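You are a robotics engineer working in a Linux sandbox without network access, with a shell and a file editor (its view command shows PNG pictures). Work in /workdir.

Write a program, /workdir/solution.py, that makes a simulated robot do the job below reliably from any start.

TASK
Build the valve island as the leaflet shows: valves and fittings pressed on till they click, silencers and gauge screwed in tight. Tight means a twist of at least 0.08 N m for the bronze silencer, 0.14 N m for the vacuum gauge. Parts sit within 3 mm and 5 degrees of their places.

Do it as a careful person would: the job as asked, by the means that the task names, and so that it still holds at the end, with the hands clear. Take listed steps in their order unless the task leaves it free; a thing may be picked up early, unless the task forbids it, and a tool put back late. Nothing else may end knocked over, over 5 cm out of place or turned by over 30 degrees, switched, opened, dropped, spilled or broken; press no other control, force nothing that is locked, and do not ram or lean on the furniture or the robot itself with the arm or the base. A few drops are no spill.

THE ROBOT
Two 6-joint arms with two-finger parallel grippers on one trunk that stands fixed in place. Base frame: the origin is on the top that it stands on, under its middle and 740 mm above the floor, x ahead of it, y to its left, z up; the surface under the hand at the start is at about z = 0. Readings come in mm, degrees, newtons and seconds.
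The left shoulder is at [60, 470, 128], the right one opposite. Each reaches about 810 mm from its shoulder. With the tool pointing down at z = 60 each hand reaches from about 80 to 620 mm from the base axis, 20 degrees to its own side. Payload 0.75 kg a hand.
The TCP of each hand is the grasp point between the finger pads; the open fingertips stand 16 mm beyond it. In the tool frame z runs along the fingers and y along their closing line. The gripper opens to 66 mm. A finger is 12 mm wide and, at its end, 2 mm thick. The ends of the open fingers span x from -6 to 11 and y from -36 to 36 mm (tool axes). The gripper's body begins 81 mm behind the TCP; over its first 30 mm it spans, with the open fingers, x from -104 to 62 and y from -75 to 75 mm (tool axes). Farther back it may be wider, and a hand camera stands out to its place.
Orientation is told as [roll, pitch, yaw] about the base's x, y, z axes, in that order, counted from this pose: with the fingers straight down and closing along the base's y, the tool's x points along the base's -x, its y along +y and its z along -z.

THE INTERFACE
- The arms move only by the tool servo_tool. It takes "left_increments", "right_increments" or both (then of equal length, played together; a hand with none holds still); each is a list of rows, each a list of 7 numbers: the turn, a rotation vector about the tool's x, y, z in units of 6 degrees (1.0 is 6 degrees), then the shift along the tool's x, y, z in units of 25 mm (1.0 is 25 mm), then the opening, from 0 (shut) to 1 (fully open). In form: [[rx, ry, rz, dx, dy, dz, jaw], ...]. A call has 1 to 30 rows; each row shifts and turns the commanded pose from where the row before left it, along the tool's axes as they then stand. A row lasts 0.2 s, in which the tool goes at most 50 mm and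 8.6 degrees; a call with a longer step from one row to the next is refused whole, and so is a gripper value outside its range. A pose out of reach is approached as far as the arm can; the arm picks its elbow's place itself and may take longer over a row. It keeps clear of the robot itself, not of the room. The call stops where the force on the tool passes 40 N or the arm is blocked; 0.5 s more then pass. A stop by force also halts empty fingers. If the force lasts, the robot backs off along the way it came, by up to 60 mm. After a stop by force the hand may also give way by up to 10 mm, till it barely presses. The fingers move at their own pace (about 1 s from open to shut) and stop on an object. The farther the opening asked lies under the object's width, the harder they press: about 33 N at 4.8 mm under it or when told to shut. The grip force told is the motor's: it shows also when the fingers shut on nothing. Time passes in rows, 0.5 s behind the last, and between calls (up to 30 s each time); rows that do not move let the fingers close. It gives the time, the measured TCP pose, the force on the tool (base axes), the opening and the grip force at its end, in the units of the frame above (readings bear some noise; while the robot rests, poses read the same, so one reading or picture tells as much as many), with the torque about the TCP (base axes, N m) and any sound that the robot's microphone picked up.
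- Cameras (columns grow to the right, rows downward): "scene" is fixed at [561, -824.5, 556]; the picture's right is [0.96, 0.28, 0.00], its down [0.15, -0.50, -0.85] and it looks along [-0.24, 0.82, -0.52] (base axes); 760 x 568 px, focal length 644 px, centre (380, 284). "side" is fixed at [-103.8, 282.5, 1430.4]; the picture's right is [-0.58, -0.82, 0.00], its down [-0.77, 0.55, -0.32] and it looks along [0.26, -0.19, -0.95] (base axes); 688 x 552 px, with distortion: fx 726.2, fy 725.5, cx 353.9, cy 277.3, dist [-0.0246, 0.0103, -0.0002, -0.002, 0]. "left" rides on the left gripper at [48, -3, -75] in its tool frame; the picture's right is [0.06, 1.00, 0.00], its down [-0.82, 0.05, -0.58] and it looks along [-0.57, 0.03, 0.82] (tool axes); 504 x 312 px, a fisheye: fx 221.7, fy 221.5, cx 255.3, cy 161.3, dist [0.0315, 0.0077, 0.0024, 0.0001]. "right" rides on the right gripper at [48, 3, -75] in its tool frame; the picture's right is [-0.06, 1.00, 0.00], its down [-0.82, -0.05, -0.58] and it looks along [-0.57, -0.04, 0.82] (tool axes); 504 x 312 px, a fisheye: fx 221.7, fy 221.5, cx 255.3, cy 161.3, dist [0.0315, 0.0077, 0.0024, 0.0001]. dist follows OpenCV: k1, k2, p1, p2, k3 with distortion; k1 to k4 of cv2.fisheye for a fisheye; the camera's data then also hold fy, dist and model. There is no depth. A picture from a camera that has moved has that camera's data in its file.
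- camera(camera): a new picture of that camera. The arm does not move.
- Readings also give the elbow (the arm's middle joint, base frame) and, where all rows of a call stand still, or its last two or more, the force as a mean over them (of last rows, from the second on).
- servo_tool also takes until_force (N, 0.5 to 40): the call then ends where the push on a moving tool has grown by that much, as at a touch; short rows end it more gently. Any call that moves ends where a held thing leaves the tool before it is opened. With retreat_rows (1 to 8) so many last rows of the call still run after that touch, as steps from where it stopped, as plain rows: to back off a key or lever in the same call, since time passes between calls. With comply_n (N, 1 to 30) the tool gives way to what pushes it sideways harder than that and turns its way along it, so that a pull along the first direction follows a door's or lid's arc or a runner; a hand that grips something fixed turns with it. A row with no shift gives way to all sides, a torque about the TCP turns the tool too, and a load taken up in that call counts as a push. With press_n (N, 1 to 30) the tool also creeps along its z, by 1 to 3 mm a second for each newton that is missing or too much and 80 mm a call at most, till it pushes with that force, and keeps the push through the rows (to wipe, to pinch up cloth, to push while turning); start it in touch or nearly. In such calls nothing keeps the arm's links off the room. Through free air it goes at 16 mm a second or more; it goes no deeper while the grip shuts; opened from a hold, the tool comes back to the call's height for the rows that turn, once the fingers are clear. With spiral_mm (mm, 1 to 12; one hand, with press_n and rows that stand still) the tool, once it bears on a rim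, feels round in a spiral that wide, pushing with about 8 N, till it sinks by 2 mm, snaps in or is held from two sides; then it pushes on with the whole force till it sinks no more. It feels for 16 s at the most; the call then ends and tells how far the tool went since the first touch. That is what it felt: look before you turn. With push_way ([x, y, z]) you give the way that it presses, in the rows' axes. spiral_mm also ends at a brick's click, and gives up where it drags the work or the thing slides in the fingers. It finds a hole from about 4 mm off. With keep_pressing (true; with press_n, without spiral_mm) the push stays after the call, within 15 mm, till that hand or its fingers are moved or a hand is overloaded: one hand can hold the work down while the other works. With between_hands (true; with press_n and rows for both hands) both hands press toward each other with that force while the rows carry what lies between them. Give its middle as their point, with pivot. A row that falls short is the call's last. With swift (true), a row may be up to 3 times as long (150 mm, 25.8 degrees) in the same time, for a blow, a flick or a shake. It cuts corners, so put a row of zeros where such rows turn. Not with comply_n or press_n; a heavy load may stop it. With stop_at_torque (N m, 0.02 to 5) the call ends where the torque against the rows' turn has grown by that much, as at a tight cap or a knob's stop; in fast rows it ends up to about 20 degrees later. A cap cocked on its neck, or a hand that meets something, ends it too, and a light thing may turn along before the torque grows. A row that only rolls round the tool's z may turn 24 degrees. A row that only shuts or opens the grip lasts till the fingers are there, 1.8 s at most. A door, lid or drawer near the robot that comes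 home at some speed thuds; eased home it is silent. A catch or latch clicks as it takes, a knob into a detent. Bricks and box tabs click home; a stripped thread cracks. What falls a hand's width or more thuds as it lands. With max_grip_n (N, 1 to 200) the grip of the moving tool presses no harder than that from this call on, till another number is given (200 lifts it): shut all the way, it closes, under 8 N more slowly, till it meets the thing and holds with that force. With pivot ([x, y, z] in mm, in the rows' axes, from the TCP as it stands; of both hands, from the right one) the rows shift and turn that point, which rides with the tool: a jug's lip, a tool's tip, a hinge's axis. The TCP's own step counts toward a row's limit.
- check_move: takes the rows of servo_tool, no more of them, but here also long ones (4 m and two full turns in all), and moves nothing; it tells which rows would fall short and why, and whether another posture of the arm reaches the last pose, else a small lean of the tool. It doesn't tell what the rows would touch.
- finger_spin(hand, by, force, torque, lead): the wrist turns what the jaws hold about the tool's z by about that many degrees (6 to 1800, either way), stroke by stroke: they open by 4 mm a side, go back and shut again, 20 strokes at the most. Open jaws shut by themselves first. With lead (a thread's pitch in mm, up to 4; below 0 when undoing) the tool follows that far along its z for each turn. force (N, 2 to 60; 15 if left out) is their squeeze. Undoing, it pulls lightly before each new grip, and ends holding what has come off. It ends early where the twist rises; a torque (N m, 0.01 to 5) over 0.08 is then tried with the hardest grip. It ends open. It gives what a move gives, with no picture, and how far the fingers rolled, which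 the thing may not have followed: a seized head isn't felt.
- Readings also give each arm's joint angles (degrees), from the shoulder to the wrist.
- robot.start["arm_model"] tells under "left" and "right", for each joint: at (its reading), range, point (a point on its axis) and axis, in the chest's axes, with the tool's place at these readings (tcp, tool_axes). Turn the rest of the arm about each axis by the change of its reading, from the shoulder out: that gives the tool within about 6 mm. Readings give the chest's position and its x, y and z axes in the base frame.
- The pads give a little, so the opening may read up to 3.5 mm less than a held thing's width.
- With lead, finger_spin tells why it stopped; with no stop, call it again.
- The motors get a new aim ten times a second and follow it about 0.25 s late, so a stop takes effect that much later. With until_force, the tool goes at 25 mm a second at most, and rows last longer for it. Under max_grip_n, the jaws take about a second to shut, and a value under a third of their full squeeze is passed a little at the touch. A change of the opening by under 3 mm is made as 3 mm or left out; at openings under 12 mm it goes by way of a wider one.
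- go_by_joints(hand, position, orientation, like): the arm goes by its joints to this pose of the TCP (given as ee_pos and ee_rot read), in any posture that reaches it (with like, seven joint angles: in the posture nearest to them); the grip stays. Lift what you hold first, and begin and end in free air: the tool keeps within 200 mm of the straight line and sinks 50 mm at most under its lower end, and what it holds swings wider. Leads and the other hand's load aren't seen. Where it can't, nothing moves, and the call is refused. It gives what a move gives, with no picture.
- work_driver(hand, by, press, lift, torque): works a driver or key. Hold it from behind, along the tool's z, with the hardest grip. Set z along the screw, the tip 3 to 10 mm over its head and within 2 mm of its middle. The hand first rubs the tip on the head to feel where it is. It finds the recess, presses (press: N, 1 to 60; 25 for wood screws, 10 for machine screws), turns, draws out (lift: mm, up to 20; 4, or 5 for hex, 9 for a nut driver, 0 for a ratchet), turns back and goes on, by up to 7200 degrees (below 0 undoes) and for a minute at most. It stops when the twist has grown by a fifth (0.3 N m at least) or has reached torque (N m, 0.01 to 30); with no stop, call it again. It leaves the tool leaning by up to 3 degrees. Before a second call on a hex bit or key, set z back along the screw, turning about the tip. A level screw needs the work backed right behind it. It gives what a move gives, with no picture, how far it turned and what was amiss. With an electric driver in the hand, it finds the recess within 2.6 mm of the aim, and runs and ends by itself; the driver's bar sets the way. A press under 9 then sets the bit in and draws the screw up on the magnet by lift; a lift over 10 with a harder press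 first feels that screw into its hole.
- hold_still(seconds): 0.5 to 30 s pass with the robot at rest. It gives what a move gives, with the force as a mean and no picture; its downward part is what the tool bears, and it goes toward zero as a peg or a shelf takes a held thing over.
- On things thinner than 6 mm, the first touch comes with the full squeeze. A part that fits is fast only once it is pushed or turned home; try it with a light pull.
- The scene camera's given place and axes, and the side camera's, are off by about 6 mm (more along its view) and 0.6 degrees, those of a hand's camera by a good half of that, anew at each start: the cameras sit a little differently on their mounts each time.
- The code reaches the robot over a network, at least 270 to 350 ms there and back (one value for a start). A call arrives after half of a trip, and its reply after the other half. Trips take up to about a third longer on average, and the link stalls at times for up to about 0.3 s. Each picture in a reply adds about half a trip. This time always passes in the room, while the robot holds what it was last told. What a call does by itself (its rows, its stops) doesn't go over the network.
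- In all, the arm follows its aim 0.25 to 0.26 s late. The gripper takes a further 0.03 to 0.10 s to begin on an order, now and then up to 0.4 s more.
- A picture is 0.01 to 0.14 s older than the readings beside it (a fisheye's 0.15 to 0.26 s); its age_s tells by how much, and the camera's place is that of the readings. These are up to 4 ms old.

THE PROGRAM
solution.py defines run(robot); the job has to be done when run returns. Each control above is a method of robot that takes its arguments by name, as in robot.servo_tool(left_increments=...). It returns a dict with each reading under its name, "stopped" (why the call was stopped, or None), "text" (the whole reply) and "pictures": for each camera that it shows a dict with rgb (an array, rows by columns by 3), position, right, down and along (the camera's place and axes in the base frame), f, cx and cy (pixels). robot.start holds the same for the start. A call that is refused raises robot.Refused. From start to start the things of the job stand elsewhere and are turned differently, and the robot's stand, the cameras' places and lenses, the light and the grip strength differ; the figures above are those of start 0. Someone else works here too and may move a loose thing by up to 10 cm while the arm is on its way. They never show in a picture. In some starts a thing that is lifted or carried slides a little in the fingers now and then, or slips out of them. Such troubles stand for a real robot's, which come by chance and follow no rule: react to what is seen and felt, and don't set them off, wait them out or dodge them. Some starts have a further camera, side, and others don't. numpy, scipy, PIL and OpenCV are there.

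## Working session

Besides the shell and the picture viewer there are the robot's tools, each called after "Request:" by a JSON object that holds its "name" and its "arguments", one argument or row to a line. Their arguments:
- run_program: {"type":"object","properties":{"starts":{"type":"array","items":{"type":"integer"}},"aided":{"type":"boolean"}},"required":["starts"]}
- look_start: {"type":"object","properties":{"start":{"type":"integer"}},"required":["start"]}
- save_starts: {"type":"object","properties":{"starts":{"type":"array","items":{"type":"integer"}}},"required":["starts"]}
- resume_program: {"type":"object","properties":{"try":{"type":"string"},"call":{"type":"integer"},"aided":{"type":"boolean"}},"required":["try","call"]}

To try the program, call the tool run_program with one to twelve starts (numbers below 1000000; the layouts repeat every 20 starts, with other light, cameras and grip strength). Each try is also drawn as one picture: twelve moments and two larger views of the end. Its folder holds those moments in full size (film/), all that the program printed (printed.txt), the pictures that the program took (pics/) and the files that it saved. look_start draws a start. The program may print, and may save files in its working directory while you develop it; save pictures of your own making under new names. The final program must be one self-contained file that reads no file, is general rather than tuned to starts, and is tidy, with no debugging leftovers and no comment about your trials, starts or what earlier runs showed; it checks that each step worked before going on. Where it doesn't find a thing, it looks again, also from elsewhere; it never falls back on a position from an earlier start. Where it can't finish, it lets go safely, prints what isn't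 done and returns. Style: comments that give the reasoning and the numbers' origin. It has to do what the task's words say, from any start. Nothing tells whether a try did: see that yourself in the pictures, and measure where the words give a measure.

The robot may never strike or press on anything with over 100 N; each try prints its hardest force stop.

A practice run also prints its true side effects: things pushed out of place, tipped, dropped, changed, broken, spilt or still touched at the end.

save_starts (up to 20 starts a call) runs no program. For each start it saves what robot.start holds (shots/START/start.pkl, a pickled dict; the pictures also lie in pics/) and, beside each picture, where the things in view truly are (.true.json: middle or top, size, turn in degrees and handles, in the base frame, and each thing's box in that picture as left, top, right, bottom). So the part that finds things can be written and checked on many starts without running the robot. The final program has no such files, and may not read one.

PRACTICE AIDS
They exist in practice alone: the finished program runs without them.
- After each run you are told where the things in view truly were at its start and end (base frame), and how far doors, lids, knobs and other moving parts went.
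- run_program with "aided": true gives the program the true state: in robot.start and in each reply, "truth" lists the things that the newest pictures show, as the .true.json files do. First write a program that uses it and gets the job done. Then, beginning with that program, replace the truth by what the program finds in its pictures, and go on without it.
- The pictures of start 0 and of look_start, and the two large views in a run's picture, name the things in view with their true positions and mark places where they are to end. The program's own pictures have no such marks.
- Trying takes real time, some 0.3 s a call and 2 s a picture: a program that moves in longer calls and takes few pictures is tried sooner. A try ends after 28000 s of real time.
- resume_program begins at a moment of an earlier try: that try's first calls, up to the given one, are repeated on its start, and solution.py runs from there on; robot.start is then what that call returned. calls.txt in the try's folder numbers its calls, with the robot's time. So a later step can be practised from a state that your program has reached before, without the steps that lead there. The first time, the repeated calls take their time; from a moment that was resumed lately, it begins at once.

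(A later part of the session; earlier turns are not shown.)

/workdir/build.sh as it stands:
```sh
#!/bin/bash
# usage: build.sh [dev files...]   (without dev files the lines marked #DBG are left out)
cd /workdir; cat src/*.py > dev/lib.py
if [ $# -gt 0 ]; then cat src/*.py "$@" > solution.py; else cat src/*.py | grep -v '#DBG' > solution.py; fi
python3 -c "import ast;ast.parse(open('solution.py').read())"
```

```bash
cd /workdir && cat src/g_kind.py src/h_plan.py dev/dbg.py dev/mkresume.py dev/off.py
```

```text
# ---------------------------------------------------------------- the kinds of parts

# Turns that lay the fingers' closing line along a part's x, y or z.
CLOSING = {"x": rot_z(90), "y": np.eye(4), "z": rot_x(90)}


def grip(point, closing, lean, depth):
    """The tool's pose in a part's frame when the fingertips reach depth beyond a point.

    The fingers close along one of the part's axes, and lean about that line by lean degrees from pointing down its z.
    """
    return shift(*point) @ CLOSING[closing] @ rot_y(lean) @ FINGERS_DOWN @ shift(*-FINGERTIP) @ shift(z=depth)


class Kind:
    """What is known of a kind of part.

    holds are rows of: point, closing, width, leans, depths (see grip) and a cost. seats are its places on the block, and
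    travel is how far the pegs or the port guide it there. rests are the poses in which it may be put on the bench,
    and perches further ones in which it may be found.
    It is spotted by its telltale colours, which cover some blur mm round a point at the height heart on its z.
    """

    def __init__(self, name, shape, holds, seats, travel, rests, telltale, blur, heart,
                 is_round=False, twins=(np.eye(4),), spins=(0,), perches=(), squeeze=200, drop=0.0, crown=None, twist=0.0, clutch=0):
        self.name, self.shape, self.travel, self.rests, self.is_round = name, shape, travel, rests, is_round
        self.telltale, self.blur, self.heart = telltale, blur, shift(z=heart)
        self.squeeze, self.drop, self.crown, self.twist, self.clutch = squeeze, drop, crown, twist, clutch
        self.lies = [*rests, *perches]
        self.seats = [shift(*seat) for seat in seats]
        self.twins, self.spins = np.array(twins), spins       # turns that leave it as it was; those that a hexagon needs
        self.corners = np.vstack([solid.corners for solid in shape.solids])
        self.middle = (self.corners.min(0) + self.corners.max(0)) / 2
        self.skin = np.vstack([skin(solid.corners, 4) for solid in shape.solids if not solid.flat])
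        points, normals, colours, areas = shape.patches(100)
        self.patches = np.float32(points), np.float32(normals), np.array([LAYERS.index(c) for c in colours]), np.float32(areas)
        rows = [(grip(point, closing, lean, depth) @ shift(*FINGERTIP) @ rot_z(half_turn) @ shift(*-FINGERTIP), width,
                 cost + 0.25 * (max(depths) - depth) + 2 * (0 < depth < 2))
                for point, closing, width, leans, depths, cost in holds for lean in leans for depth in depths
                for half_turn in ((0,) if is_round and closing != "z" else (0, 180))]
        self.grips, self.widths, self.costs = (np.array(column) for column in zip(*rows))

    def tidy(self, pose):
        """The same placing of the part, told so that a seal's z points up and a round part's y lies level."""
        if self.is_round:
            return pose @ rot_z(np.degrees(np.arctan2(pose[2, 1], pose[2, 0])))
        return max((pose @ twin for twin in self.twins), key=lambda twin: round(twin[2, 2], 3))

    def apart(self, pose, other):
        """How far (mm) the part's ends lie apart in two poses."""
        ends = self.corners * [0, 0, 1] if self.is_round else self.corners
        return min(np.linalg.norm(apply(pose @ twin, ends) - apply(other, ends), axis=1).max() for twin in self.twins)


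LEANS = np.arange(-140, 141, 10)
SEAL_MIDDLE = shift(z=1.85)
# A seal is so thin that its grips count from the lower corner of the 10.3 mm wide fingertips.
SEALS = Kind("valve seal", SEAL,
             [((0, 0, low + 5.15 * abs(np.sin(np.radians(lean)))), closing, width, [lean], [0], 0.2 * (low + 1.5))
              for low in (0.9, -1.5) for closing, width in (("x", 24), ("y", 56)) for lean in range(-50, 51, 10)],
             [(x, 18, BLOCK_TOP) for x in STATIONS[::-1]], 15, [np.eye(4)], ["seal"], 12, 2, squeeze=12, drop=3.0,
             twins=[SEAL_MIDDLE @ rot_z(a) @ rot_y(b) @ inverse(SEAL_MIDDLE) for a in (0, 180) for b in (0, 180)])
# Grips along z serve only to get a part out of a tight place. None of a valve's comes near its blue button.
VALVES = Kind("solenoid valve", VALVE,
              [((0, 0, 20), "y", 56, LEANS, (3, 7), 0), ((0, 6, 22), "x", 22, LEANS, (3, 7), 0),
               ((0, 0, 9), "y", 56, LEANS[np.abs(LEANS) > 50], (3, 7), 2), ((0, 15.2, 40), "y", 25, LEANS, (3, 7), 2),
               ((0, 15.2, 26.7), "z", 53.5, LEANS[np.abs(LEANS) > 50], (3, 7), 1)],
              [(x, 18, BLOCK_TOP + 4) for x in STATIONS], 11,
              [np.eye(4), shift(z=11) @ rot_y(90), shift(z=11) @ rot_y(-90)], ["white", "black"], 14, 21, crown=(0, 9, 53.5))
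FITTINGS = Kind("push-in fitting", FITTING,
                [((0, 0, 10), "y", 16, LEANS, (2, 4), 0), ((0, 0, 5.7), "z", 30, [0], (1.5, 3.5), 1)],
                [(x, FITTING_ROW, BLOCK_TOP) for x in STATIONS[::-1]], 10, [shift(z=8) @ rot_y(90)], ["blue"], 4, 19, True,
                crown=(0, 0, 20.8))
SILENCERS = Kind("bronze silencer", SILENCER,
                 [((0, 0, 24), "y", 19, LEANS, (1.5, 3, 5), 0), ((0, 0, 31), "y", 19, LEANS, (3, 5), 1),
                  ((0, 0, 15), "y", 19, LEANS, (1.5, 3, 5), 1), ((0, 0, 14.7), "z", 45, [0], (1.5, 4), 1)],
                 [(x, y, BLOCK_TOP) for x, y in SILENCER_PORTS], 8, [shift(z=10) @ rot_y(90)],
                 ["bronze", "brass"], 8, 18, True, spins=(0, 20, 40), crown=(0, 0, 37.2), twist=0.08, clutch=14)
GAUGES = Kind("vacuum gauge", GAUGE, [((0, 0, 24), "y", 42, LEANS, (3, 6), 0), ((0, 0, 13.1), "z", 42, [0], (1.5, 4), 2)],
              [(*GAUGE_PORT, BLOCK_TOP)], 8, [shift(z=21) @ rot_y(90)],
              ["white", "black", "bronze", "tote"], 12, 26, True, spins=(0, 30),
              perches=[shift(z=8), shift(z=34) @ rot_y(180)], crown=(0, 0, 34), twist=0.14, clutch=10)
KINDS = (SEALS, VALVES, FITTINGS, SILENCERS, GAUGES)        # in the leaflet's order


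# ---------------------------------------------------------------- choosing grips

AZIMUTHS = np.array([rot_z(angle) for angle in range(0, 360, 15)])
REGRIP = 5.0        # what a further move costs, on the scale of rate()


def way_out(tools):
    """The steepest way up on which the open fingers slide past what lies between them."""
    closing = tools[..., :3, 1]
    return unit(UP - closing * closing[..., 2:])


def hover_height(room, tools, gap, load=None, least=25):
    """How far above each pose the hand is free to swing."""
    return np.maximum(least, -room.spare(tools, gap, Room.HOVER, load))


def rate(arm, tools, widths, room, least=25):
    """What it costs to grip or let go at each tool pose (inf where it can't be done), and its grade of clearance."""
    lean = np.degrees(np.arccos(np.clip(-tools[..., 2, 2], -1, 1)))
    tilt = np.degrees(np.arcsin(np.clip(np.abs(tools[..., 2, 1]), 0, 1)))       # of the closing line
    q = arm.joints_for(tools)
    usable = (lean < 62) & (tilt < 40) & room.allows(arm, q)
    grades = np.zeros(usable.shape, int)
    for width in np.unique(widths):
        these = usable & (widths == width)
        grades[these] = room.grade(tools[these], width)
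        these &= grades > 0
        hover = raised(tools[these], hover_height(room, tools[these], opening(width, 4), least=least) + 5)
        grades[these] *= room.allows(arm, arm.joints_for(hover))
    # Beside tight room, what costs is a tool that leans far, a stretched or folded arm, and joints near their limits.
    cost = (np.array([np.inf, 11, 6, 2, 0])[grades] + (lean / 45) ** 4 + (lean / 45) ** 2 + (tilt / 12) ** 2
            + np.maximum(50 - q[..., 2], 0) / 8 + np.maximum(q[..., 2] - 135, 0) / 6 + np.maximum(q[..., 4] - 112, 0) / 8
            + np.maximum(30 - q[..., 4], 0) / 8 + (q[..., 3] / 80) ** 2 + (q[..., 5] / 160) ** 4)
    for failed in arm.failures:
        cost += 4 * ((np.linalg.norm(tools[..., :3, 3] - failed[:3, 3], axis=-1) < 12)
                     & ((tools[..., :3, :3] * failed[:3, :3]).sum((-1, -2)) > 2.85))        # within 22 degrees
    return np.where(grades > 0, cost, np.inf), grades


def rate_grips(arm, kind, pose, room, least=25):
    """The cost, tool pose and grade of each of a kind's grips with the part at pose.

    A round part can be gripped from any side, and the best side is taken.
    """
    tools = pose @ (AZIMUTHS if kind.is_round else AZIMUTHS[:1])[:, None] @ kind.grips
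    cost, grades = rate(arm, tools, kind.widths, room, least)
    side, index = cost.argmin(0), np.arange(len(kind.grips))
    return cost[side, index] + kind.costs, tools[side, index], grades[side, index]


def resting_poses(kind, spots):
    return [kind.tidy(shift(*spot) @ rot_z(yaw) @ rest) for spot in spots for rest in kind.rests for yaw in range(0, 360, 30)]


class Move:
    """One pick and place.

    held is the part's pose in the tool's frame and goal its pose at the end, on the seat or on the bench. cost is that
    of the whole chain of moves that this one begins.
    """

    def __init__(self, part, arm, width, gap, held, goal, to_seat, cost):
        self.part, self.arm, self.width, self.gap = part, arm, width, gap
        self.held, self.goal, self.to_seat, self.cost = held, goal, to_seat, cost

    @property
    def load(self):
        return apply(self.held, self.part.kind.skin)

    def aim(self, goals, room):
        """Takes the best of some goals for the part as it is held now. Tells whether any of them can be reached."""
        kind = self.part.kind
        goals = (np.array(goals)[:, None] @ (AZIMUTHS if kind.is_round else kind.twins)).reshape(-1, 4, 4)
        cost, grades = rate(self.arm, raised(goals @ inverse(self.held), kind.drop), self.width, room,
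                            kind.travel + 18 if self.to_seat else 25)
        self.goal, self.gap = goals[cost.argmin()], opening(self.width, grades[cost.argmin()])
        return np.isfinite(cost.min())


def plan_move(arms, part, seat, room, spots):
    """The first move of the cheapest chain that takes a part to a seat, by way of rests on the bench's free spots.

    With no seat, the part only goes to one of the spots.
    """
    def node(pose, lift, least=25):
        rated = [rate_grips(arm, kind, raised(pose, lift), room, least) for arm in arms]
        return lift, *(np.concatenate(column) for column in zip(*rated))

    kind = part.kind
    nodes = [node(kind.tidy(part.pose), room.sunk(apply(part.pose, kind.skin)))]
    if not np.isfinite(nodes[0][1]).any():
        return None
    if seat is not None:
        nodes += [node(seat @ twin, kind.drop, kind.travel + 18) for twin in kind.twins if twin[2, 2] > 0]
    seats = len(nodes)
    if min([(nodes[0][1] + entry[1]).min() for entry in nodes[1:]], default=np.inf) > REGRIP + 2:
        nodes += [node(pose, kind.drop / 2) for pose in resting_poses(kind, spots)]
    costs = np.array([entry[1] for entry in nodes])
    hops = np.array([(cost + costs).min(1) for cost in costs]) + REGRIP
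    np.fill_diagonal(hops, np.inf)
    hops[:, 0] = np.inf
    to_go = np.full(len(nodes), np.inf)
    to_go[1:None if seat is None else seats] = 0
    for _ in range(3):
        to_go = np.minimum(to_go, (hops + to_go).min(1))
    if not np.isfinite(to_go[0]):
        return None
    following = (hops[0] + to_go).argmin()
    index = (costs[0] + costs[following]).argmin()
    (sunk, _, picks, grades), (lift, _, puts, _) = nodes[0], nodes[following]
    held, width = inverse(picks[index]) @ raised(part.pose, sunk), kind.widths[index % len(kind.grips)]
    return Move(part, arms[index // len(kind.grips)], width, opening(width, grades[index]), held,
                raised(puts[index], -lift) @ held, following < seats, to_go[0])


# ---- development only
import pickle, time, base64, zlib
np.set_printoptions(suppress=True, linewidth=170, precision=2)
LOG = []; ARMS = []; CALLS = [0]; RESUME = None
def note(kind, **k): LOG.append(dict(kind=kind, call=CALLS[0], **k))
def save(): pickle.dump(LOG, open('log.pkl', 'wb'))
def where():
    import sys
    f = sys._getframe(2); names = []
    while f and len(names) < 4: names.append(f.f_code.co_name); f = f.f_back
    return names
def look(self):
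    o = self.robot.camera(camera=self.side); pic = o['pictures'][self.side]; CALLS[0] += 1
    m = getattr(JOB[0], 'move', None) if JOB else None
    note('cam', h=self.side, pic={k: v for k, v in pic.items() if k != 'rgb'}, q=self.q.copy(), gap=self.gap, offset=self.offset.copy(), mount=self.mount.copy(), told=self.told_mount,
         truth=o.get('truth'), tag=where(), clock=self.reply['clock'], grey=getattr(self, 'grey', None), held=m and (m.part.kind.name, m.held.copy(), m.goal.copy()),
         parts=[(p.kind.name, p.pose.copy(), p.seat) for p in JOB[0].parts], block=JOB[0].block, furniture=dict(JOB[0].furniture))
    return View(pic, self)
Arm.look = look
_call = Arm.call
def call(self, control, **arguments):
    r = _call(self, control, **arguments); CALLS[0] += 1
    if r.get('heard'): print('      heard', r['heard'], 'in', where()[1:4], r['clock'])
    note('call', h=self.side, control=control, args=arguments, reply={k: v for k, v in r.items() if k not in ('pictures', 'truth')}, command=self.command.copy(), q=self.q.copy(), offset=self.offset.copy(), tag=where())
    return r
Arm.call = call
ARM_KEYS = ('offset', 'mount', 'finger_mount', 'told_mount', 'grey', 'command', 'way', 'jaw', 'failures')
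def note_state(self):
    import copy
    if self.move is None:
        note('state', state=copy.deepcopy(dict(job={k: getattr(self, k) for k in ('furniture', 'block', 'leaflet', 'walls', 'unseen')}, arms=[{k: getattr(a, k) for k in ARM_KEYS} for a in self.arms],
             parts=[(p.kind.name, p.pose, p.seat, p.fast, p.checked) for p in self.parts])))
        print('  [call %d pic %d]' % (CALLS[0], sum(e['kind'] == 'cam' for e in LOG)))
Job.note_state = note_state
def restore(job, state):
    job.__dict__.update(state['job']); K = {k.name: k for k in KINDS}
    for a, s in zip(job.arms, state['arms']): a.__dict__.update(s)
    for name, pose, seat, fast, checked in state['parts']:
        p = Part(K[name], pose); p.seat, p.fast, p.checked = seat, fast, checked; job.parts.append(p)
JOB = []
_init = Job.__init__
def init(self, robot):
    JOB[:] = [self]
    pics = robot.start.setdefault('pictures', {})
    for h in ('left', 'right'):
        if h not in pics: pics[h] = robot.camera(camera=h)['pictures'][h]; note('skip'); CALLS[0] += 1
    _init(self, robot); ARMS[:] = self.arms
    note('start', start={k: v for k, v in robot.start.items() if k != 'pictures'}, pics={h: {k: v for k, v in p.items() if k != 'rgb'} for h, p in pics.items()})
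Job.__init__ = init
_build = Job.build
def build(self):
    if RESUME is None: return _build(self)
    restore(self, pickle.loads(zlib.decompress(base64.b64decode(RESUME)))); self.focus = self.block[:3, 3]; self.assemble()
Job.build = build
run2 = run
def run(robot):
    try: run2(robot)
    except Exception:
        import traceback; print(traceback.format_exc())
    finally: save(); print('cpu', time.process_time(), 'clock', max(a.reply['clock'] for a in ARMS)); print(' ' * 3000)
# usage: mkresume.py RUN CALL -> dev/resume.py (state noted at that call)
import sys; sys.path.insert(0,'/workdir/dev')
from off import *
import base64, zlib
L=load(sys.argv[1]); e=[e for e in L if e['kind']=='state' and e['call']==int(sys.argv[2])][-1]
open('/workdir/dev/resume.py','w').write('RESUME = %r\n'%base64.b64encode(zlib.compress(pickle.dumps(e['state']))).decode())
# offline helpers: rebuild Views from logs
import sys; sys.path.insert(0,'/workdir/dev')
import pickle, numpy as np, cv2, time, glob, json
from lib import *
from mont import mont
np.set_printoptions(suppress=True, linewidth=170, precision=2)
class FakeArm:
    def __init__(s, side, told, offset=None, mount=None):
        s.side, s.told_mount = side, told
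        s.offset = np.zeros(6) if offset is None else offset
        s.mount = s.finger_mount = told if mount is None else mount
    @property
    def tool(s): return forward(s.side, s.q + s.offset)
def folder(run): return (glob.glob(f'/workdir/runs/{run}') + glob.glob(f'/workdir/runs/{run}*'))[0]
def load(run):
    d = folder(run); L = pickle.load(open(d + '/log.pkl', 'rb'))
    files = sorted((f for f in glob.glob(d + '/pics/*.png') if not f.split('/')[-1].startswith('000_')), key=lambda f: int(f.split('/')[-1].split('_')[0]))
    cams = [e for e in L if e['kind'] in ('cam', 'skip')]
    for e, f in zip(cams, files[len(files) - len(cams):]): e['file'] = f
    return L
def view_of(e, arm=None):
    a = arm or FakeArm(e['h'], e['told'], e['offset'], e['mount'])
    a.q, a.gap = e['q'], e['gap']
    pic = e['pic'] if 'rgb' in e['pic'] else dict(e['pic'], rgb=cv2.imread(e['file'])[:, :, ::-1].copy())
    v = View(pic, a); v.entry = e
    return v
def bright(rgb, gamma=0.7):
    return (np.clip(rgb[:, :, ::-1] / 255.0 * 1.1, 0, 1) ** gamma * 255).astype(np.uint8)
def draw(v, items, scale=3, box=None, gamma=0.7, dots=True):
    im = cv2.resize(bright(v.rgb, gamma), None, fx=scale, fy=scale, interpolation=cv2.INTER_CUBIC)
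    allp = []
    for k, (shape, pose) in enumerate(items):
        _, px, _, _ = v.outline(shape, pose)
        allp.append(px)
        if dots:
            for p in px: cv2.circle(im, tuple(np.int32(((p + 0.5) * scale - 0.5) * 16)), 12, [(0, 255, 0), (0, 0, 255), (255, 0, 255)][k % 3], -1, cv2.LINE_AA, 4)
    if box:
        c = v.project(items[0][1][:3, 3]) if not len(allp[0]) else (allp[0].min(0) + allp[0].max(0)) / 2
        im = cv2.getRectSubPix(im, (int(box * scale),) * 2, tuple(float(round(x)) for x in c * scale))
    return im
def session(run):
    """Views of a start-up run with the final calibration."""
    L = load(run); cal = [e for e in L if e['kind'] == 'cal'][0]; arms = {}; V = []
    n = L.index(cal)
    for i, e in enumerate(L):
        if e['kind'] == 'cam':
            h = e['h']
            if h not in arms: arms[h] = FakeArm(h, e['told'], *cal['arms'][h][:2])
            v = view_of(e, arms[h]); v.stage = 'cal' if i < n else 'survey'; V.append(v)
    for h, a in arms.items(): a.grey = tray_grey([v for v in V if v.arm is a])
    truth = {}
    for v in V:
        for t in v.entry['truth'] or []:
            if not any(t['name'] == n and np.linalg.norm(np.subtract(t['centre'], c)) < 12 for n, c in truth): truth[t['name'], tuple(t['centre'])] = t
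    return V, cal['block'], arms, list(truth.values())
```

```bash
cd /workdir && cat src/i_look.py
```

```text
# ---------------------------------------------------------------- looking round

class Part:
    def __init__(self, kind, pose):
        self.kind, self.pose = kind, pose
        self.views = []         # close pictures of it as it lies now
        self.seat = None        # the number of the seat that it is on
        self.fast = False       # whether it has clicked or is screwed tight
        self.checked = False    # whether it has been seen in its place since

    @property
    def middle(self):
        return apply(self.pose, self.kind.middle)

    def overlaps(self, kind, pose):
        """Whether another part at pose would take up some of this one's space, more than by merely touching it."""
        return self.kind.shape.inside(apply(inverse(self.pose) @ pose, kind.skin), 1.5).any(0).mean() > 0.3


def bodies_of(solids, pose):
    return [apply(pose, solid.corners) for solid in solids if not solid.flat]


def grid(xs, ys, step, z=0.0):
    return np.stack(np.meshgrid(np.arange(xs[0], xs[1] + 1, step), np.arange(ys[0], ys[1] + 1, step), z, indexing="ij"),
                    -1).reshape(-1, 3)


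def level(pose):
    """The nearest pose that stands flat on the bench."""
    return shift(*pose[:2, 3]) @ rot_z(heading(pose[:3, 0]))


def distance(points, point):
    """As seen from above."""
    return np.linalg.norm((np.asarray(points) - point)[..., :2], axis=-1)


# The post between the arms, and their feet.
ROBOT = [slabs((0, -200, 100, -70, 70), (900, -200, 100, -70, 70))] + [
    rod(radius, 0, top, "black", 60, y, 12).corners for y in (-470, 470) for radius, top in ((112, 25), (82, 170))]


def walls(ahead, left):
    """The bench stands in a corner. No wall can be nearer than the left arm's foot."""
    left = max(left, 580)
    return [slabs((0, ahead, 840, -1000, 1000), (900, ahead, 840, -1000, 1000)),
            slabs((0, -200, 840, left, 1000), (900, -200, 840, left, 1000))]


class Lookout:
    """Keeps track of what stands where, and takes the cameras round to find out."""

    def __init__(self, robot):
        self.robot = robot
        self.arms = [Arm(robot, "left"), Arm(robot, "right")]
        self.parts, self.furniture, self.sightings = [], {}, {}
        self.block, self.leaflet, self.walls = None, [], []
        self.unseen = 130.0     # how high things may stand where they have not been seen: a height, or a map of heights

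    def room(self, without=None, parts=None):
        bodies = ROBOT + self.walls + self.leaflet + ([] if self.block is None else bodies_of(BLOCK.solids, self.block))
        for name, pose in self.furniture.items():
            bodies += bodies_of(FURNITURE[name][0].solids + FURNITURE[name][1], pose)
        for part in self.parts if parts is None else parts:
            bodies += [] if part is without else bodies_of(part.kind.shape.solids, part.pose)
        return Room(self.unseen, bodies)

    def blockers(self, point, without=None):
        """The shapes, with their poses, that may hide something near a point."""
        return ([(part.kind.shape, part.pose) for part in self.parts if part is not without and distance(part.middle, point) < 130]
                + [(FURNITURE[name][0], pose) for name, pose in self.furniture.items() if distance(pose[:3, 3], point) < 260])

    def park(self, arm, room):
        """Takes an arm ahead of its own shoulder, where it is out of the other one's way."""
        q = arm.joints_for(shift(280, -SIGN[arm.side] * 440, 230) @ FINGERS_DOWN)
        if np.abs(arm.q - q).max() > 10:
            room.travel(arm, q, FULL_GAP)

    def take_turn(self, arm, room):
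        self.park(self.arms[arm is self.arms[0]], room)

    def look_at(self, targets, count, distances=(105, 140), arm=None, taken=(), gaps=(FULL_GAP,)):
        """New pictures, so that with those taken each of the targets is seen from count sides."""
        room, targets = self.room(), np.reshape(targets, (-1, 3))
        # Of two arms that are about as near, the one that is at work already looks.
        for arm in [arm] if arm else sorted(self.arms, key=lambda arm: distance(targets.mean(0), shoulder_of(arm.side))
                                            + 0.3 * distance(targets.mean(0), arm.tool[:3, 3])):
            views = []
            for number, q in enumerate(room.viewpoints(arm, targets, count, distances, taken)):
                self.take_turn(arm, room)
                room.travel(arm, q, gaps[number % len(gaps)])
                views.append(arm.look())
            if views:
                break
        return views

    # ---- the first look round

    def survey(self):
        """Calibrates the arms and finds all that is on the bench."""
        views = self.find_block()
        self.leaflet = [self.find_leaflet(views)]
        self.unseen = 130.0
        views += self.look_over_bench(views)
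        for arm in self.arms:
            arm.grey = tray_grey([view for view in views if view.arm is arm])
        for name in FURNITURE:
            self.find_furniture(name, views, shift(360, self.block[1, 3] + FURNITURE[name][2]) @ rot_z(-90), (60, 60, 14))
        self.walls, self.unseen = self.find_walls(views), 0.0
        self.spot_parts(views, self.bench(4))
        self.sightings = {}

    def bench(self, step):
        """Places all over the bench, as far as the arms reach."""
        return grid((140, 700), self.block[1, 3] + np.array([-540, 540]), step)

    def look_over_bench(self, taken=()):
        views, places = [], self.bench(40) + [10, 0, 15]
        places = places[(places[:, 0] < 680) & (Room(0, ROBOT + self.leaflet).height(places) < 1)]
        for arm in self.arms[::-1]:
            views += self.look_at(places[SIGN[arm.side] * (self.block[1, 3] - places[:, 1]) > 0], 3, (190, 250), arm, taken)
        return views

    def sight_block(self, views, spans):
        """Looks for the block in each picture that has not shown it yet, and calibrates the arms on all sightings."""
        guess = shift(390, 0) @ rot_z(-90) if self.block is None else self.block
        for view in views:
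            view.update()
            # A camera that is not calibrated yet sees the bench as sloping, by up to 6 degrees.
            for slope in () if view in self.sightings else (np.eye(4), rot_x(4), rot_x(-4), rot_y(4), rot_y(-4)):
                pose, share, covariance = sweep([view], BLOCK, guess @ slope, spans, (15, 15, 15, 6, 6, 6))
                if share > 0.64:
                    self.sightings[view] = inverse(view.camera) @ pose, covariance
                    self.block = pose if self.block is None else self.block
                    break
        while self.sightings:
            self.block, misses = calibrate(self.arms, self.sightings, self.block)
            print("  calibrated", to_vector(self.block)[[0, 1, 5]], len(misses), misses.mean().round(2), misses.max().round(2))  #DBG
            if misses.max() < 3:
                break
            del self.sightings[list(self.sightings)[misses.argmax()]]

    def find_block(self):
        """Finds the block and calibrates both arms on it, first from far and then from near. Returns the pictures."""
        anywhere = (150, 250, 30)
        self.sight_block([View(self.robot.start["pictures"][arm.side], arm) for arm in self.arms], anywhere)
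        for arm in self.arms:
            arm.resync()
        for arm in self.arms:
            if self.block is None:
                self.sight_block(self.look_at(grid((330, 430), (-150, 150), 100), 2, (300, 350), arm), anywhere)
        if self.block is None:
            raise Trouble("the manifold block is not to be seen")
        # Beside the block lie only parts, 62 mm high at the most. Behind it, the leaflet leans somewhere. Till they are
        # seen, the walls are taken to be some 50 mm nearer than the bench's size lets expect.
        x, y = self.block[:2, 3]
        self.unseen = np.where((np.abs(Room.places() - [x, y, 0]) < [150, 330, 1]).all(-1), 65, self.unseen)
        self.leaflet = [slabs((0, x + 85, 840, y - 260, y + 260), (270, x + 240, 840, y - 260, y + 260))]
        self.walls = walls(690, y + 610)
        ends = apply(self.block, [[-130, 0, BLOCK_TOP], [0, 0, BLOCK_TOP], [130, 0, BLOCK_TOP]])
        for arm in self.arms:
            views = []
            for targets, count, distances in ((ends, 2, (240, 300)), (ends[1], 9, (140, 220)), (ends, 8, (160, 260))):
                if sum(view.arm is arm for view in self.sightings) < 9:
                    # Where the fingers show at two openings tells where the camera sits.
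                    views += self.look_at(targets, count, distances, arm, gaps=(FULL_GAP, 40))
                    arm.finger_mount = find_mount(views)
                    self.sight_block(views, (40, 40, 8) if count == 2 else (20, 20, 4))
            if sum(view.arm is arm for view in self.sightings) < 6:
                raise Trouble("the %s arm can't be calibrated" % arm.side)
        for view in self.sightings:
            view.update()
        return list(self.sightings)

    def find_leaflet(self, views):
        """The leaflet and its stand as one body. If it is not made out, the body takes in all where it may be."""
        guess = shift(*self.block[:3, 3] + [150, 0, 0]) @ LEAFLET_LEAN
        for attempt in range(2):
            best = sorted(views, key=lambda view: -len(view.outline(LEAFLET, guess)[0]))[:8]
            pose, share, _ = sweep(best, LEAFLET, guess, (70, 80, 12), (8, 8, 8, 2, 2, 4))
            print("  leaflet", round(share, 2), pose[:3, 3])  #DBG
            if share > 0.65:
                board = apply(pose, slabs((2, -214, 214, -4, 305)))
                return np.vstack([board, board * [1, 1, 0], board[board[:, 2] > 100] * [1, 1, 0] + [60, 0, 0]])
            views = views + self.look_at(apply(guess, [[-200, 30, 30], [200, 30, 30]]), 2, (250, 330))
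        return self.leaflet[0]

    def find_furniture(self, name, views, guess, spans):
        """Finds a tray or the tote within spans of a guess. If the pictures don't show it, more are taken."""
        shape = FURNITURE[name][0]
        for attempt in range(3):
            pose, share, _ = sweep(best_views(views, shape, guess), shape, guess, spans, (8, 8, 1, 0.3, 0.3, 3))
            print("  furniture", name, round(share, 2), to_vector(pose)[[0, 1, 2, 5]])  #DBG
            if share > 0.48 - 0.05 * attempt:
                self.furniture[name] = level(pose)
                return
            views, spans = views + self.look_at(apply(guess, grid((-80, 80), (-100, 100), 80)), 3, (220, 300)), (120, 120, 30)
        raise Trouble("the %s is not to be seen" % name)

    def find_walls(self, views):
        """The walls, 20 mm inside of where the bench's wood is seen to reach."""
        y, extents = self.block[1, 3], []
        for axis, places in enumerate((grid((690, 900), (y - 500, y + 500), 10), grid((530, 690), (y + 610, y + 900), 10))):
            wood = np.sort(places[colour_votes(["wood"], 3, places, views, self.leaflet) > 0.5, axis])
            extents.append(max([places[0, axis], *wood[:-4] - 20]))
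        return walls(*extents)

    # ---- the parts

    def missing(self, kind):
        return len(kind.seats) - sum(part.kind is kind for part in self.parts)

    def spot_parts(self, views, cells, on_block=False):
        """Seeks the missing parts over some cells of the bench, in pictures already taken."""
        bare = self.room(parts=[])
        # The block, the tote, the hoses and the like have the parts' colours, too.
        known = ROBOT[1:] + self.leaflet + ([] if on_block else bodies_of(BLOCK.solids[:2], self.block))
        known += [body for name in ("tote", "hose tray") for body in bodies_of(FURNITURE[name][0].solids + FURNITURE[name][1],
                                                                               self.furniture[name])]
        for kind in filter(self.missing, KINDS):
            free = cells[self.room().height(cells) < (50 if on_block else 24)]
            points = np.vstack([free + np.outer(bare.floor(free) + height, UP) for height in (6, 12, 22)])
            votes = colour_votes(kind.telltale, kind.blur, points, views,
                                 known + [body for part in self.parts for body in bodies_of(part.kind.shape.solids, part.pose)])
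            fits = []
            for _ in range(self.missing(kind) + 6):
                if sum(merit > 0.72 for merit, _ in fits) >= self.missing(kind) or votes.max(initial=0) < 0.1:
                    break
                seed = points[votes.argmax()]
                votes[distance(points, seed) < 2.2 * kind.blur + 4] = 0
                near = bare.showing(views, seed, 4)
                if len(near) > 1:
                    pose, merit = search(kind, seed, near, bare.floor(seed))
                    if not any(other.overlaps(kind, pose) and best > merit - 0.1 for best, other in fits):
                        fits.append((merit, Part(kind, pose)))
            for merit, found in sorted(fits, key=lambda fit: -fit[0]):
                if self.missing(kind) and merit > 0.55 and not any(part.overlaps(kind, found.pose) for part in self.parts):
                    print("  spotted", kind.name, found.middle, round(merit, 2))  #DBG
                    self.parts.append(found)

    def measure(self, part, views):
        """A part's pose in pictures, if it is about where it was, and the merit of that fit."""
        kind, blockers = part.kind, self.blockers(part.middle, part)
        pose, merit = refine(kind, part.pose, views, (3, 3, 3, 6, 6, 12), shift(*kind.middle), blockers)
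        if merit < 0.7:
            heart = (part.pose @ kind.heart)[:3, 3]
            other, other_merit = search(kind, heart, views, self.room(parts=[]).floor(heart), blockers)
            if other_merit > merit + 0.05 and not any(each.overlaps(kind, other) for each in self.parts if each is not part):
                return other, other_merit
        return pose, merit

    def examine(self, part):
        """Measures a loose part in close pictures, and with it what is near."""
        views = self.look_at(part.middle, 3)
        pose, merit = self.measure(part, views)
        print("    examine", part.kind.name, round(merit, 2), apply(pose, part.kind.middle), round(part.kind.apart(pose, part.pose), 1))  #DBG
        if merit < 0.55:
            raise Trouble("a %s is not where it was" % part.kind.name)
        part.pose, part.views = pose, views
        # The calibration errs by a millimetre or two from place to place, but alike for things that lie together.
        for name, pose in self.furniture.items():
            about = shift(*apply(inverse(pose), part.middle)[:2])
            if (np.abs(about[:2, 3]) < FURNITURE[name][0].solids[0].outline.max(0) + 45).all():
                pose, share, _ = fit_edges(views, FURNITURE[name][0], pose, (2, 2, 1.5, 0.3, 0.3, 0.5), about=about,
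                                           blockers=[(each.kind.shape, each.pose) for each in self.parts
                                                     if distance(each.middle, part.middle) < 130])
                print("      near", name, round(share, 2), to_vector(inverse(self.furniture[name] @ about) @ pose @ about)[:3])  #DBG
                if share > 0.5:
                    self.furniture[name] = level(pose)
        for other in self.parts:
            if other is not part and other.seat is None and distance(other.middle, part.middle) < 80:
                near = self.room(parts=[part]).showing(views, other.middle, 3)
                if len(near) > 1:
                    pose, merit = self.measure(other, near)
                    print("      near", other.kind.name, round(merit, 2), round(other.kind.apart(pose, other.pose), 1))  #DBG
                    if merit > 0.65:
                        other.pose = pose

    def local_block(self, views, point, hidden_by=()):
        """The block's pose as pictures show it round a point on it."""
        about = inverse(self.block) @ shift(*point)
        block, share, _ = fit_edges(views, BLOCK, self.block, (1.2, 1.2, 0.5, 0.2, 0.2, 0.3), about=about, blockers=[
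            *hidden_by, *((part.kind.shape, part.pose) for part in self.parts if part.seat is not None)])
        print("    block", round(share, 2), to_vector(inverse(self.block @ about) @ block @ about))  #DBG
        if share < 0.4:
            raise Trouble("the manifold block is not where it was")
        return block

    def review(self, centre, radius):
        """Looks anew at all that lies within radius of a place, since something there is not as it was."""
        self.unseen = np.where(distance(Room.places(), centre) < radius + 60, 100, 0)
        try:
            if radius > 400:
                views = self.look_over_bench()
            else:
                places = self.bench(50)
                places = places[(distance(places, centre) < radius) & (Room(0, ROBOT + self.leaflet).height(places) < 1)]
                views = self.look_at(np.vstack([places, centre * [1, 1, 0]]) + [0, 0, 15], 3, (180, 240))
            for name, pose in self.furniture.items():
                shape = FURNITURE[name][0]
                if (distance(pose[:3, 3], centre) < radius + 60
                        and fit_edges(best_views(views, shape, pose), shape, pose, (2, 2, 1, 0.3, 0.3, 1))[1] < 0.45):
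                    self.find_furniture(name, views, pose, (110, 110, 30))
            if distance(self.block[:3, 3], centre) < radius + 100:
                self.follow_block(views)
        finally:
            self.unseen = 0.0
        bare = self.room(parts=[])
        for part in [part for part in self.parts if part.seat is None and distance(part.middle, centre) < radius]:
            near = bare.showing(views, part.middle, 4)
            part.views = []
            if len(near) > 1:
                part.pose, merit = self.measure(part, near)
                if merit < 0.55:
                    print("    gone", part.kind.name, part.middle, round(merit, 2))  #DBG
                    self.parts.remove(part)
        cells = self.bench(4)
        for on_block in (False, True):
            self.spot_parts(views, cells[distance(cells, centre) < radius + 40], on_block)

    def follow_block(self, views):
        """Finds the block again, in case it has been moved; what is on it has gone along."""
        def fit(pose, spans):
            return sweep(best_views(views, BLOCK, pose), BLOCK, pose, spans, (8, 8, 1, 0.3, 0.3, 3), riders)[:2]

        seated = [part for part in self.parts if part.seat is not None]
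        riders = [(part.kind.shape, part.pose) for part in seated]
        pose, share = fit(self.block, (5, 5, 2))
        if share < 0.45:
            riders = []
            pose, share = max((pose, share), fit(self.block, (110, 110, 30)), key=lambda found: found[1])
        print("    follow block", round(share, 2), to_vector(inverse(self.block) @ pose))  #DBG
        if share > 0.35 and distance(apply(pose, BLOCK.points), apply(self.block, BLOCK.points)).max() > 2.5:
            for part in seated:
                part.pose = level(pose) @ inverse(self.block) @ part.pose
            self.block = level(pose)
```

```bash
cd /workdir && ./build.sh dev/dbg.py && ls runs | tail -3
```

```text
015_start37
015_start38
015_start39
```

Request:
{"name": "run_program", "arguments": {
  "starts": [0,4,9],
  "aided": true
}}

```text
start 0: the program ran to its end; ended at 373 s after 184 calls; force stops 0; side effects: none; picture: runs/016_start0/film.png
truly, at the start (base frame, mm): manifold block middle [401.0, 42.0, 25.0], turned -88.0 degrees; valve seal middle [430.0, 433.0, 18.0], turned -90.0 degrees; valve seal middle [430.0, 377.0, 18.0], turned -90.0 degrees; valve seal middle [430.0, 321.0, 18.0], turned -90.0 degrees; valve seal middle [430.0, 265.0, 18.0], turned -90.0 degrees; solenoid valve middle [386.0, -184.0, 19.0], turned 108.0 degrees; push-in fitting middle [524.0, 449.0, 8.0], turned -91.0 degrees; solenoid valve middle [509.0, -233.0, 18.0], turned 0.0 degrees; push-in fitting middle [483.0, 252.0, 16.0], turned 174.0 degrees; solenoid valve middle [255.0, -334.0, 19.0], turned 99.0 degrees; push-in fitting middle [486.0, 345.0, 16.0], turned -112.0 degrees; solenoid valve middle [216.0, -250.0, 15.0], turned 180.0 degrees; push-in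 fitting middle [258.0, 304.0, 16.0], turned -142.0 degrees; bronze silencer middle [240.0, -172.0, 18.0], turned 76.0 degrees; bronze silencer middle [304.0, -169.0, 18.0], turned 170.0 degrees; vacuum gauge middle [532.0, -374.0, 21.0], turned 90.0 degrees
truly, at the end (base frame, mm): manifold block middle [401.0, 42.0, 25.0], turned -88.0 degrees; valve seal middle [430.0, 433.0, 18.0], turned -90.0 degrees; valve seal middle [430.0, 377.0, 18.0], turned -90.0 degrees; valve seal middle [430.0, 321.0, 18.0], turned -90.0 degrees; valve seal middle [421.0, -23.0, 37.0], turned -86.0 degrees; solenoid valve middle [386.0, -184.0, 19.0], turned 108.0 degrees; push-in fitting middle [524.0, 449.0, 8.0], turned -91.0 degrees; solenoid valve middle [509.0, -233.0, 18.0], turned 0.0 degrees; push-in fitting middle [482.0, 255.0, 16.0], turned 102.0 degrees; solenoid valve middle [255.0, -334.0, 19.0], turned 99.0 degrees; push-in fitting middle [483.0, 345.0, 16.0], turned 176.0 degrees; solenoid valve middle [216.0, -250.0, 15.0], turned 180.0 degrees; push-in fitting middle [256.0, 306.0, 16.0], turned 129.0 degrees; bronze silencer middle [240.0, -172.0, 18.0], turned 76.0 degrees; bronze silencer middle [304.0, -169.0, 18.0], turned 170.0 degrees; vacuum gauge middle [532.0, -374.0, 21.0], turned 90.0 degrees

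start 4: the program ran to its end; ended at 507 s after 245 calls; force stops 0; side effects: none; picture: runs/016_start4/film.png
truly, at the start (base frame, mm): manifold block middle [403.0, -11.0, 25.0], turned -90.0 degrees; valve seal middle [427.0, 383.0, 18.0], turned -95.0 degrees; valve seal middle [421.0, 327.0, 18.0], turned -95.0 degrees; valve seal middle [416.0, 272.0, 18.0], turned -95.0 degrees; valve seal middle [411.0, 216.0, 18.0], turned -95.0 degrees; solenoid valve middle [486.0, -416.0, 17.0], turned 0.0 degrees; push-in fitting middle [478.0, 374.0, 16.0], turned 120.0 degrees; solenoid valve middle [249.0, -248.0, 19.0], turned 5.0 degrees; push-in fitting middle [228.0, 131.0, 8.0], turned -69.0 degrees; solenoid valve middle [396.0, -411.0, 19.0], turned -90.0 degrees; push-in fitting middle [226.0, 203.0, 16.0], turned -48.0 degrees; solenoid valve middle [379.0, -242.0, 19.0], turned 61.0 degrees; push-in fitting middle [473.0, 228.0, 16.0], turned 156.0 degrees; bronze silencer middle [231.0, -357.0, 18.0], turned 111.0 degrees; bronze silencer middle [235.0, -304.0, 18.0], turned -108.0 degrees; vacuum gauge middle [314.0, -372.0, 29.0], turned -56.0 degrees
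truly, at the end (base frame, mm): manifold block middle [403.0, -11.0, 25.0], turned -90.0 degrees; valve seal middle [420.0, -77.0, 37.0], turned -92.0 degrees; valve seal middle [421.0, -33.0, 37.0], turned 89.0 degrees; valve seal middle [416.0, 272.0, 18.0], turned -95.0 degrees; valve seal middle [242.0, 3.0, 2.0], turned -90.0 degrees; solenoid valve middle [486.0, -416.0, 17.0], turned 0.0 degrees; push-in fitting middle [478.0, 374.0, 16.0], turned 120.0 degrees; solenoid valve middle [249.0, -248.0, 19.0], turned 5.0 degrees; push-in fitting middle [228.0, 131.0, 8.0], turned -69.0 degrees; solenoid valve middle [396.0, -411.0, 19.0], turned -90.0 degrees; push-in fitting middle [226.0, 202.0, 16.0], turned -52.0 degrees; solenoid valve middle [379.0, -242.0, 19.0], turned 61.0 degrees; push-in fitting middle [473.0, 228.0, 16.0], turned 156.0 degrees; bronze silencer middle [231.0, -357.0, 18.0], turned 111.0 degrees; bronze silencer middle [235.0, -304.0, 18.0], turned -108.0 degrees; vacuum gauge middle [314.0, -372.0, 29.0], turned -56.0 degrees

start 9: the program ran to its end; ended at 19 s after 7 calls; force stops 0; side effects: none; picture: runs/016_start9/film.png
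truly, at the start (base frame, mm): manifold block middle [368.0, 100.0, 25.0], turned -89.0 degrees; valve seal middle [430.0, 483.0, 18.0], turned -90.0 degrees; valve seal middle [430.0, 427.0, 18.0], turned -90.0 degrees; valve seal middle [430.0, 371.0, 18.0], turned -90.0 degrees; valve seal middle [430.0, 315.0, 18.0], turned -90.0 degrees; solenoid valve middle [412.0, -115.0, 19.0], turned -3.0 degrees; push-in fitting middle [403.0, 541.0, 8.0], turned -145.0 degrees; solenoid valve middle [414.0, -194.0, 35.0], turned -90.0 degrees; push-in fitting middle [232.0, 322.0, 10.0], turned -174.0 degrees; solenoid valve middle [203.0, -240.0, 16.0], turned 180.0 degrees; push-in fitting middle [276.0, 410.0, 16.0], turned 144.0 degrees; solenoid valve middle [427.0, -336.0, 19.0], turned -64.0 degrees; push-in fitting middle [484.0, 156.0, 8.0], turned 59.0 degrees; bronze silencer middle [492.0, -206.0, 16.0], turned 127.0 degrees; bronze silencer middle [504.0, -339.0, 10.0], turned -49.0 degrees; vacuum gauge middle [283.0, -137.0, 29.0], turned -131.0 degrees
truly, at the end (base frame, mm): manifold block middle [368.0, 100.0, 25.0], turned -89.0 degrees; valve seal middle [430.0, 483.0, 18.0], turned -90.0 degrees; valve seal middle [430.0, 427.0, 18.0], turned -90.0 degrees; valve seal middle [430.0, 371.0, 18.0], turned -90.0 degrees; valve seal middle [430.0, 315.0, 18.0], turned -90.0 degrees; solenoid valve middle [412.0, -115.0, 19.0], turned -3.0 degrees; push-in fitting middle [403.0, 541.0, 8.0], turned -145.0 degrees; solenoid valve middle [414.0, -194.0, 35.0], turned -90.0 degrees; push-in fitting middle [232.0, 322.0, 10.0], turned -174.0 degrees; solenoid valve middle [203.0, -240.0, 16.0], turned 180.0 degrees; push-in fitting middle [276.0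, 410.0, 16.0], turned 144.0 degrees; solenoid valve middle [427.0, -336.0, 19.0], turned -64.0 degrees; push-in fitting middle [484.0, 156.0, 8.0], turned 59.0 degrees; bronze silencer middle [492.0, -206.0, 16.0], turned 127.0 degrees; bronze silencer middle [504.0, -339.0, 10.0], turned -49.0 degrees; vacuum gauge middle [283.0, -137.0, 29.0], turned -131.0 degrees
```

```bash
cd /workdir && for s in 0 4 9; do echo == $s; cat runs/016_start$s/printed.txt | cut -c1-200 | grep -v '^ *$' | grep -v 'spotted\|furniture\|calibrated' | head -90; done
```

```text
== 0
  leaflet 0.98 [535.21  58.92   4.1 ]
  [call 142 pic 67]
    examine valve seal 1.46 [437.51 263.62  18.27] 0.9
      near left tray 0.7 [ 0.56 -0.47 -0.18]
      near valve seal 1.38 0.4
      near push-in fitting 0.8 1.5
MOVE valve seal 0 left seat cost 5.7 56 66.0 leans [20. 20.] t 310.5
    hover 1.52 0.4
      funnel [-2.26  0.2  -2.43] [ 0.78  0.24 -0.27]
    down [-1.15  1.01 -1.11] [-2.4  1.3  0.4]
    shut 55.6 56 [ 1.11  0.85 -0.92]
    in hand 1.26 [-1.16 -0.16 -0.51 -0.06 -0.94  0.23] 55.6
    in hand 1.24 [-0.07  0.03  0.77 -0.54  0.51  0.02] 55.9
    block 0.71 [ 0.   -0.03  0.41 -0.1   0.08 -0.2 ]
      funnel [ 0.77 -0.65  2.16] [0.14 0.47 0.3 ]
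      funnel [-0.13 -0.44  0.21] [ 0.03 -0.22  0.26]
    insert [ -0.46  -0.17 -16.71] [ 0.9 -0.9  1.1] set()
    insert [ -0.46  -0.17 -16.71] [ 0.9 -0.9  1.1] set()
  [call 174 pic 73]
    block 0.7 [-0.4   0.02  0.15  0.03 -0.08 -0.01]
    inspect valve seal 1.28 [-0.36 -0.3   0.18 -0.38  0.86  1.33]
  [call 178 pic 75]
    examine valve seal 1.39 [438.01 319.93  17.91] 0.6
      near left tray 0.68 [-0.4   0.25 -0.04]
      near valve seal 1.38 0.8
      near push-in fitting 0.75 2.4
MOVE valve seal 1 left seat cost 5.2 24 36 leans [10. 10.] t 372.4
Traceback (most recent call last):
  File "solution.py", line 2100, in run
    try: run2(robot)
         ~~~~^^^^^^^
  File "solution.py", line 2038, in run
    job.build()
    ~~~~~~~~~^^
  File "solution.py", line 2095, in build
    if RESUME is None: return _build(self)
                              ~~~~~~^^^^^^
  File "solution.py", line 1824, in build
    self.assemble()
    ~~~~~~~~~~~~~^^
  File "solution.py", line 1835, in assemble
    self.bring(kind, number)
    ~~~~~~~~~~^^^^^^^^^^^^^^
  File "solution.py", line 1884, in bring
    self.pick(move)
    ~~~~~~~~~^^^^^^
  File "solution.py", line 1720, in pick
    room.travel(arm, arm.joints_for(raised(tool, hover_height(room, tool, move.gap)[0] + 5, way)), move.gap)
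    ~~~~~~~~~~~^^^^^^^^^^^^^^^^^^^^^^^^^^^^^^^^^^^^^^^^^^^^^^^^^^^^^^^^^^^^^^^^^^^^^^^^^^^^^^^^^^^^^^^^^^^^^
  File "solution.py", line 910, in travel
    rise, cross, descend = self.route(arm, goal, [arm.gap] + [gap] * changing, load)
                                                             ~~~~~~^~~~~~~~~~
TypeError: can't multiply sequence by non-int of type 'numpy.bool'
cpu 49.568774113 clock 372.4
== 4
  leaflet 0.98 [506.3  -14.29   4.09]
  [call 135 pic 65]
    examine valve seal 1.46 [424.55 381.25  18.4 ] 0.6
      near left tray 0.8 [ 0.07 -0.53  0.22]
      near valve seal 1.46 0.7
      near push-in fitting 0.81 1.2
MOVE valve seal 0 left seat cost 7.2 56 66.0 leans [30. 30.] t 313.1
    hover 1.53 0.9
      funnel [ 0.06  0.73 -0.21] [ 0.24 -0.23 -0.02]
    down [0.53 0.84 0.52] [0.4 0.6 1.7]
    shut 55.6 56 [ 0.34  0.68 -0.79]
    in hand 1.57 [ 0.37  0.12 -0.07 -0.    2.09  0.25] 55.6
    in hand 1.52 [-0.32 -0.04  0.16  0.33  0.2   0.23] 55.6
    block 0.78 [ 0.06  0.09 -0.1   0.04  0.05 -0.02]
      funnel [ 0.65 -1.    1.23] [-0.48 -0.26  0.03]
      funnel [0.56 0.12 0.06] [0.28 0.22 0.14]
    insert [-0.4  -0.68 12.97] [ 3.3 -4.5  0.2] set()
    insert [-0.97 -0.56 12.34] [0.5 1.3 4.9] set()
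  [call 169 pic 71]
    block 0.77 [ 0.01  0.03 -0.19  0.02  0.07  0.13]
    inspect valve seal 1.3 [ 0.27 -0.4  -0.17 -0.13  1.98 -1.61]
  [call 174 pic 73]
    examine valve seal 1.46 [409.08 213.8   18.13] 0.6
      near left tray 0.72 [-0.02  0.38 -0.06]
      near valve seal 1.33 0.8
      near push-in fitting 0.88 1.4
MOVE valve seal 1 left seat cost 5.9 56 66.0 leans [20. 20.] t 389.4
    hover 1.51 0.9
      funnel [0.49 0.26 0.43] [-0.    0.03 -0.09]
    down [0.22 0.63 0.06] [0.9 0.  1.4]
    shut 55.6 56 [ 0.01  0.75 -1.09]
    in hand 0.95 [-0.44  0.09 -0.53  0.85 -8.4  -0.44] 55.6
    in hand 0.95 [0.   0.12 0.57 0.27 0.21 0.22] 55.6
    set 2.6994322811650946 [ 0.8 -0.8  0.8]
  [call 198 pic 79]
    examine valve seal 1.43 [419.58 324.92  18.09] 0.8
      near left tray 0.75 [ 0.25 -0.15  0.01]
      near valve seal 1.42 0.6
      near push-in fitting 0.91 0.9
MOVE valve seal 1 left seat cost 6.1 56 66.0 leans [20. 20.] t 434.2
    hover 1.57 0.8
      funnel [-0.14  0.25 -0.08] [0.65 0.36 0.1 ]
    down [ 0.81 -1.42  1.65] [ 0.9 -0.3  1.3]
    shut 55.6 56 [ 1.53 -1.91 -1.51]
    in hand 1.49 [ 2.26  0.06 -0.09  0.2  -1.   -0.04] 55.6
    in hand 1.53 [-0.14  0.03 -0.14  0.23 -0.01  0.07] 55.6
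    block 0.75 [ 0.12 -0.16  0.08 -0.01 -0.02 -0.04]
      funnel [ 0.67 -0.36  1.82] [-0.42 -0.31  0.02]
      funnel [-0.23  0.01 -0.97] [-0.33 -0.45 -0.09]
    insert [ 0.19  0.14 11.91] [1.2 0.6 4.9] set()
    insert [0.19 0.21 4.28] [ 0.8 -0.7  1.5] set()
  [call 234 pic 85]
    block 0.67 [-0.12  0.06  0.1   0.01 -0.13 -0.01]
    inspect valve seal 1.29 [ 0.5   0.18  0.19  0.1   0.88 -0.45]
  [call 239 pic 87]
    examine valve seal 1.43 [414.37 269.26  18.08] 0.5
      near left tray 0.79 [-0.15  0.09  0.12]
      near push-in fitting 0.76 0.9
MOVE valve seal 2 left seat cost 5.5 24 36 leans [ 9. 10.] t 506.5
Traceback (most recent call last):
  File "solution.py", line 2100, in run
    try: run2(robot)
         ~~~~^^^^^^^
  File "solution.py", line 2038, in run
    job.build()
    ~~~~~~~~~^^
  File "solution.py", line 2095, in build
    if RESUME is None: return _build(self)
                              ~~~~~~^^^^^^
  File "solution.py", line 1824, in build
    self.assemble()
    ~~~~~~~~~~~~~^^
  File "solution.py", line 1835, in assemble
    self.bring(kind, number)
    ~~~~~~~~~~^^^^^^^^^^^^^^
  File "solution.py", line 1884, in bring
    self.pick(move)
    ~~~~~~~~~^^^^^^
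  File "solution.py", line 1720, in pick
    room.travel(arm, arm.joints_for(raised(tool, hover_height(room, tool, move.gap)[0] + 5, way)), move.gap)
    ~~~~~~~~~~~^^^^^^^^^^^^^^^^^^^^^^^^^^^^^^^^^^^^^^^^^^^^^^^^^^^^^^^^^^^^^^^^^^^^^^^^^^^^^^^^^^^^^^^^^^^^^
  File "solution.py", line 910, in travel
    rise, cross, descend = self.route(arm, goal, [arm.gap] + [gap] * changing, load)
                                                             ~~~~~~^~~~~~~~~~
TypeError: can't multiply sequence by non-int of type 'numpy.bool'
cpu 57.405115076 clock 506.5
== 9
Giving up: no free way.
Trouble: no free way.
Not done: valve seal 1, valve seal 2, valve seal 3, valve seal 4, solenoid valve 1, solenoid valve 2, solenoid valve 3, solenoid valve 4, push-in fitting 1, push-in fitting 2, push-in fitting 3, push-
cpu 11.606108091 clock 18.3
```

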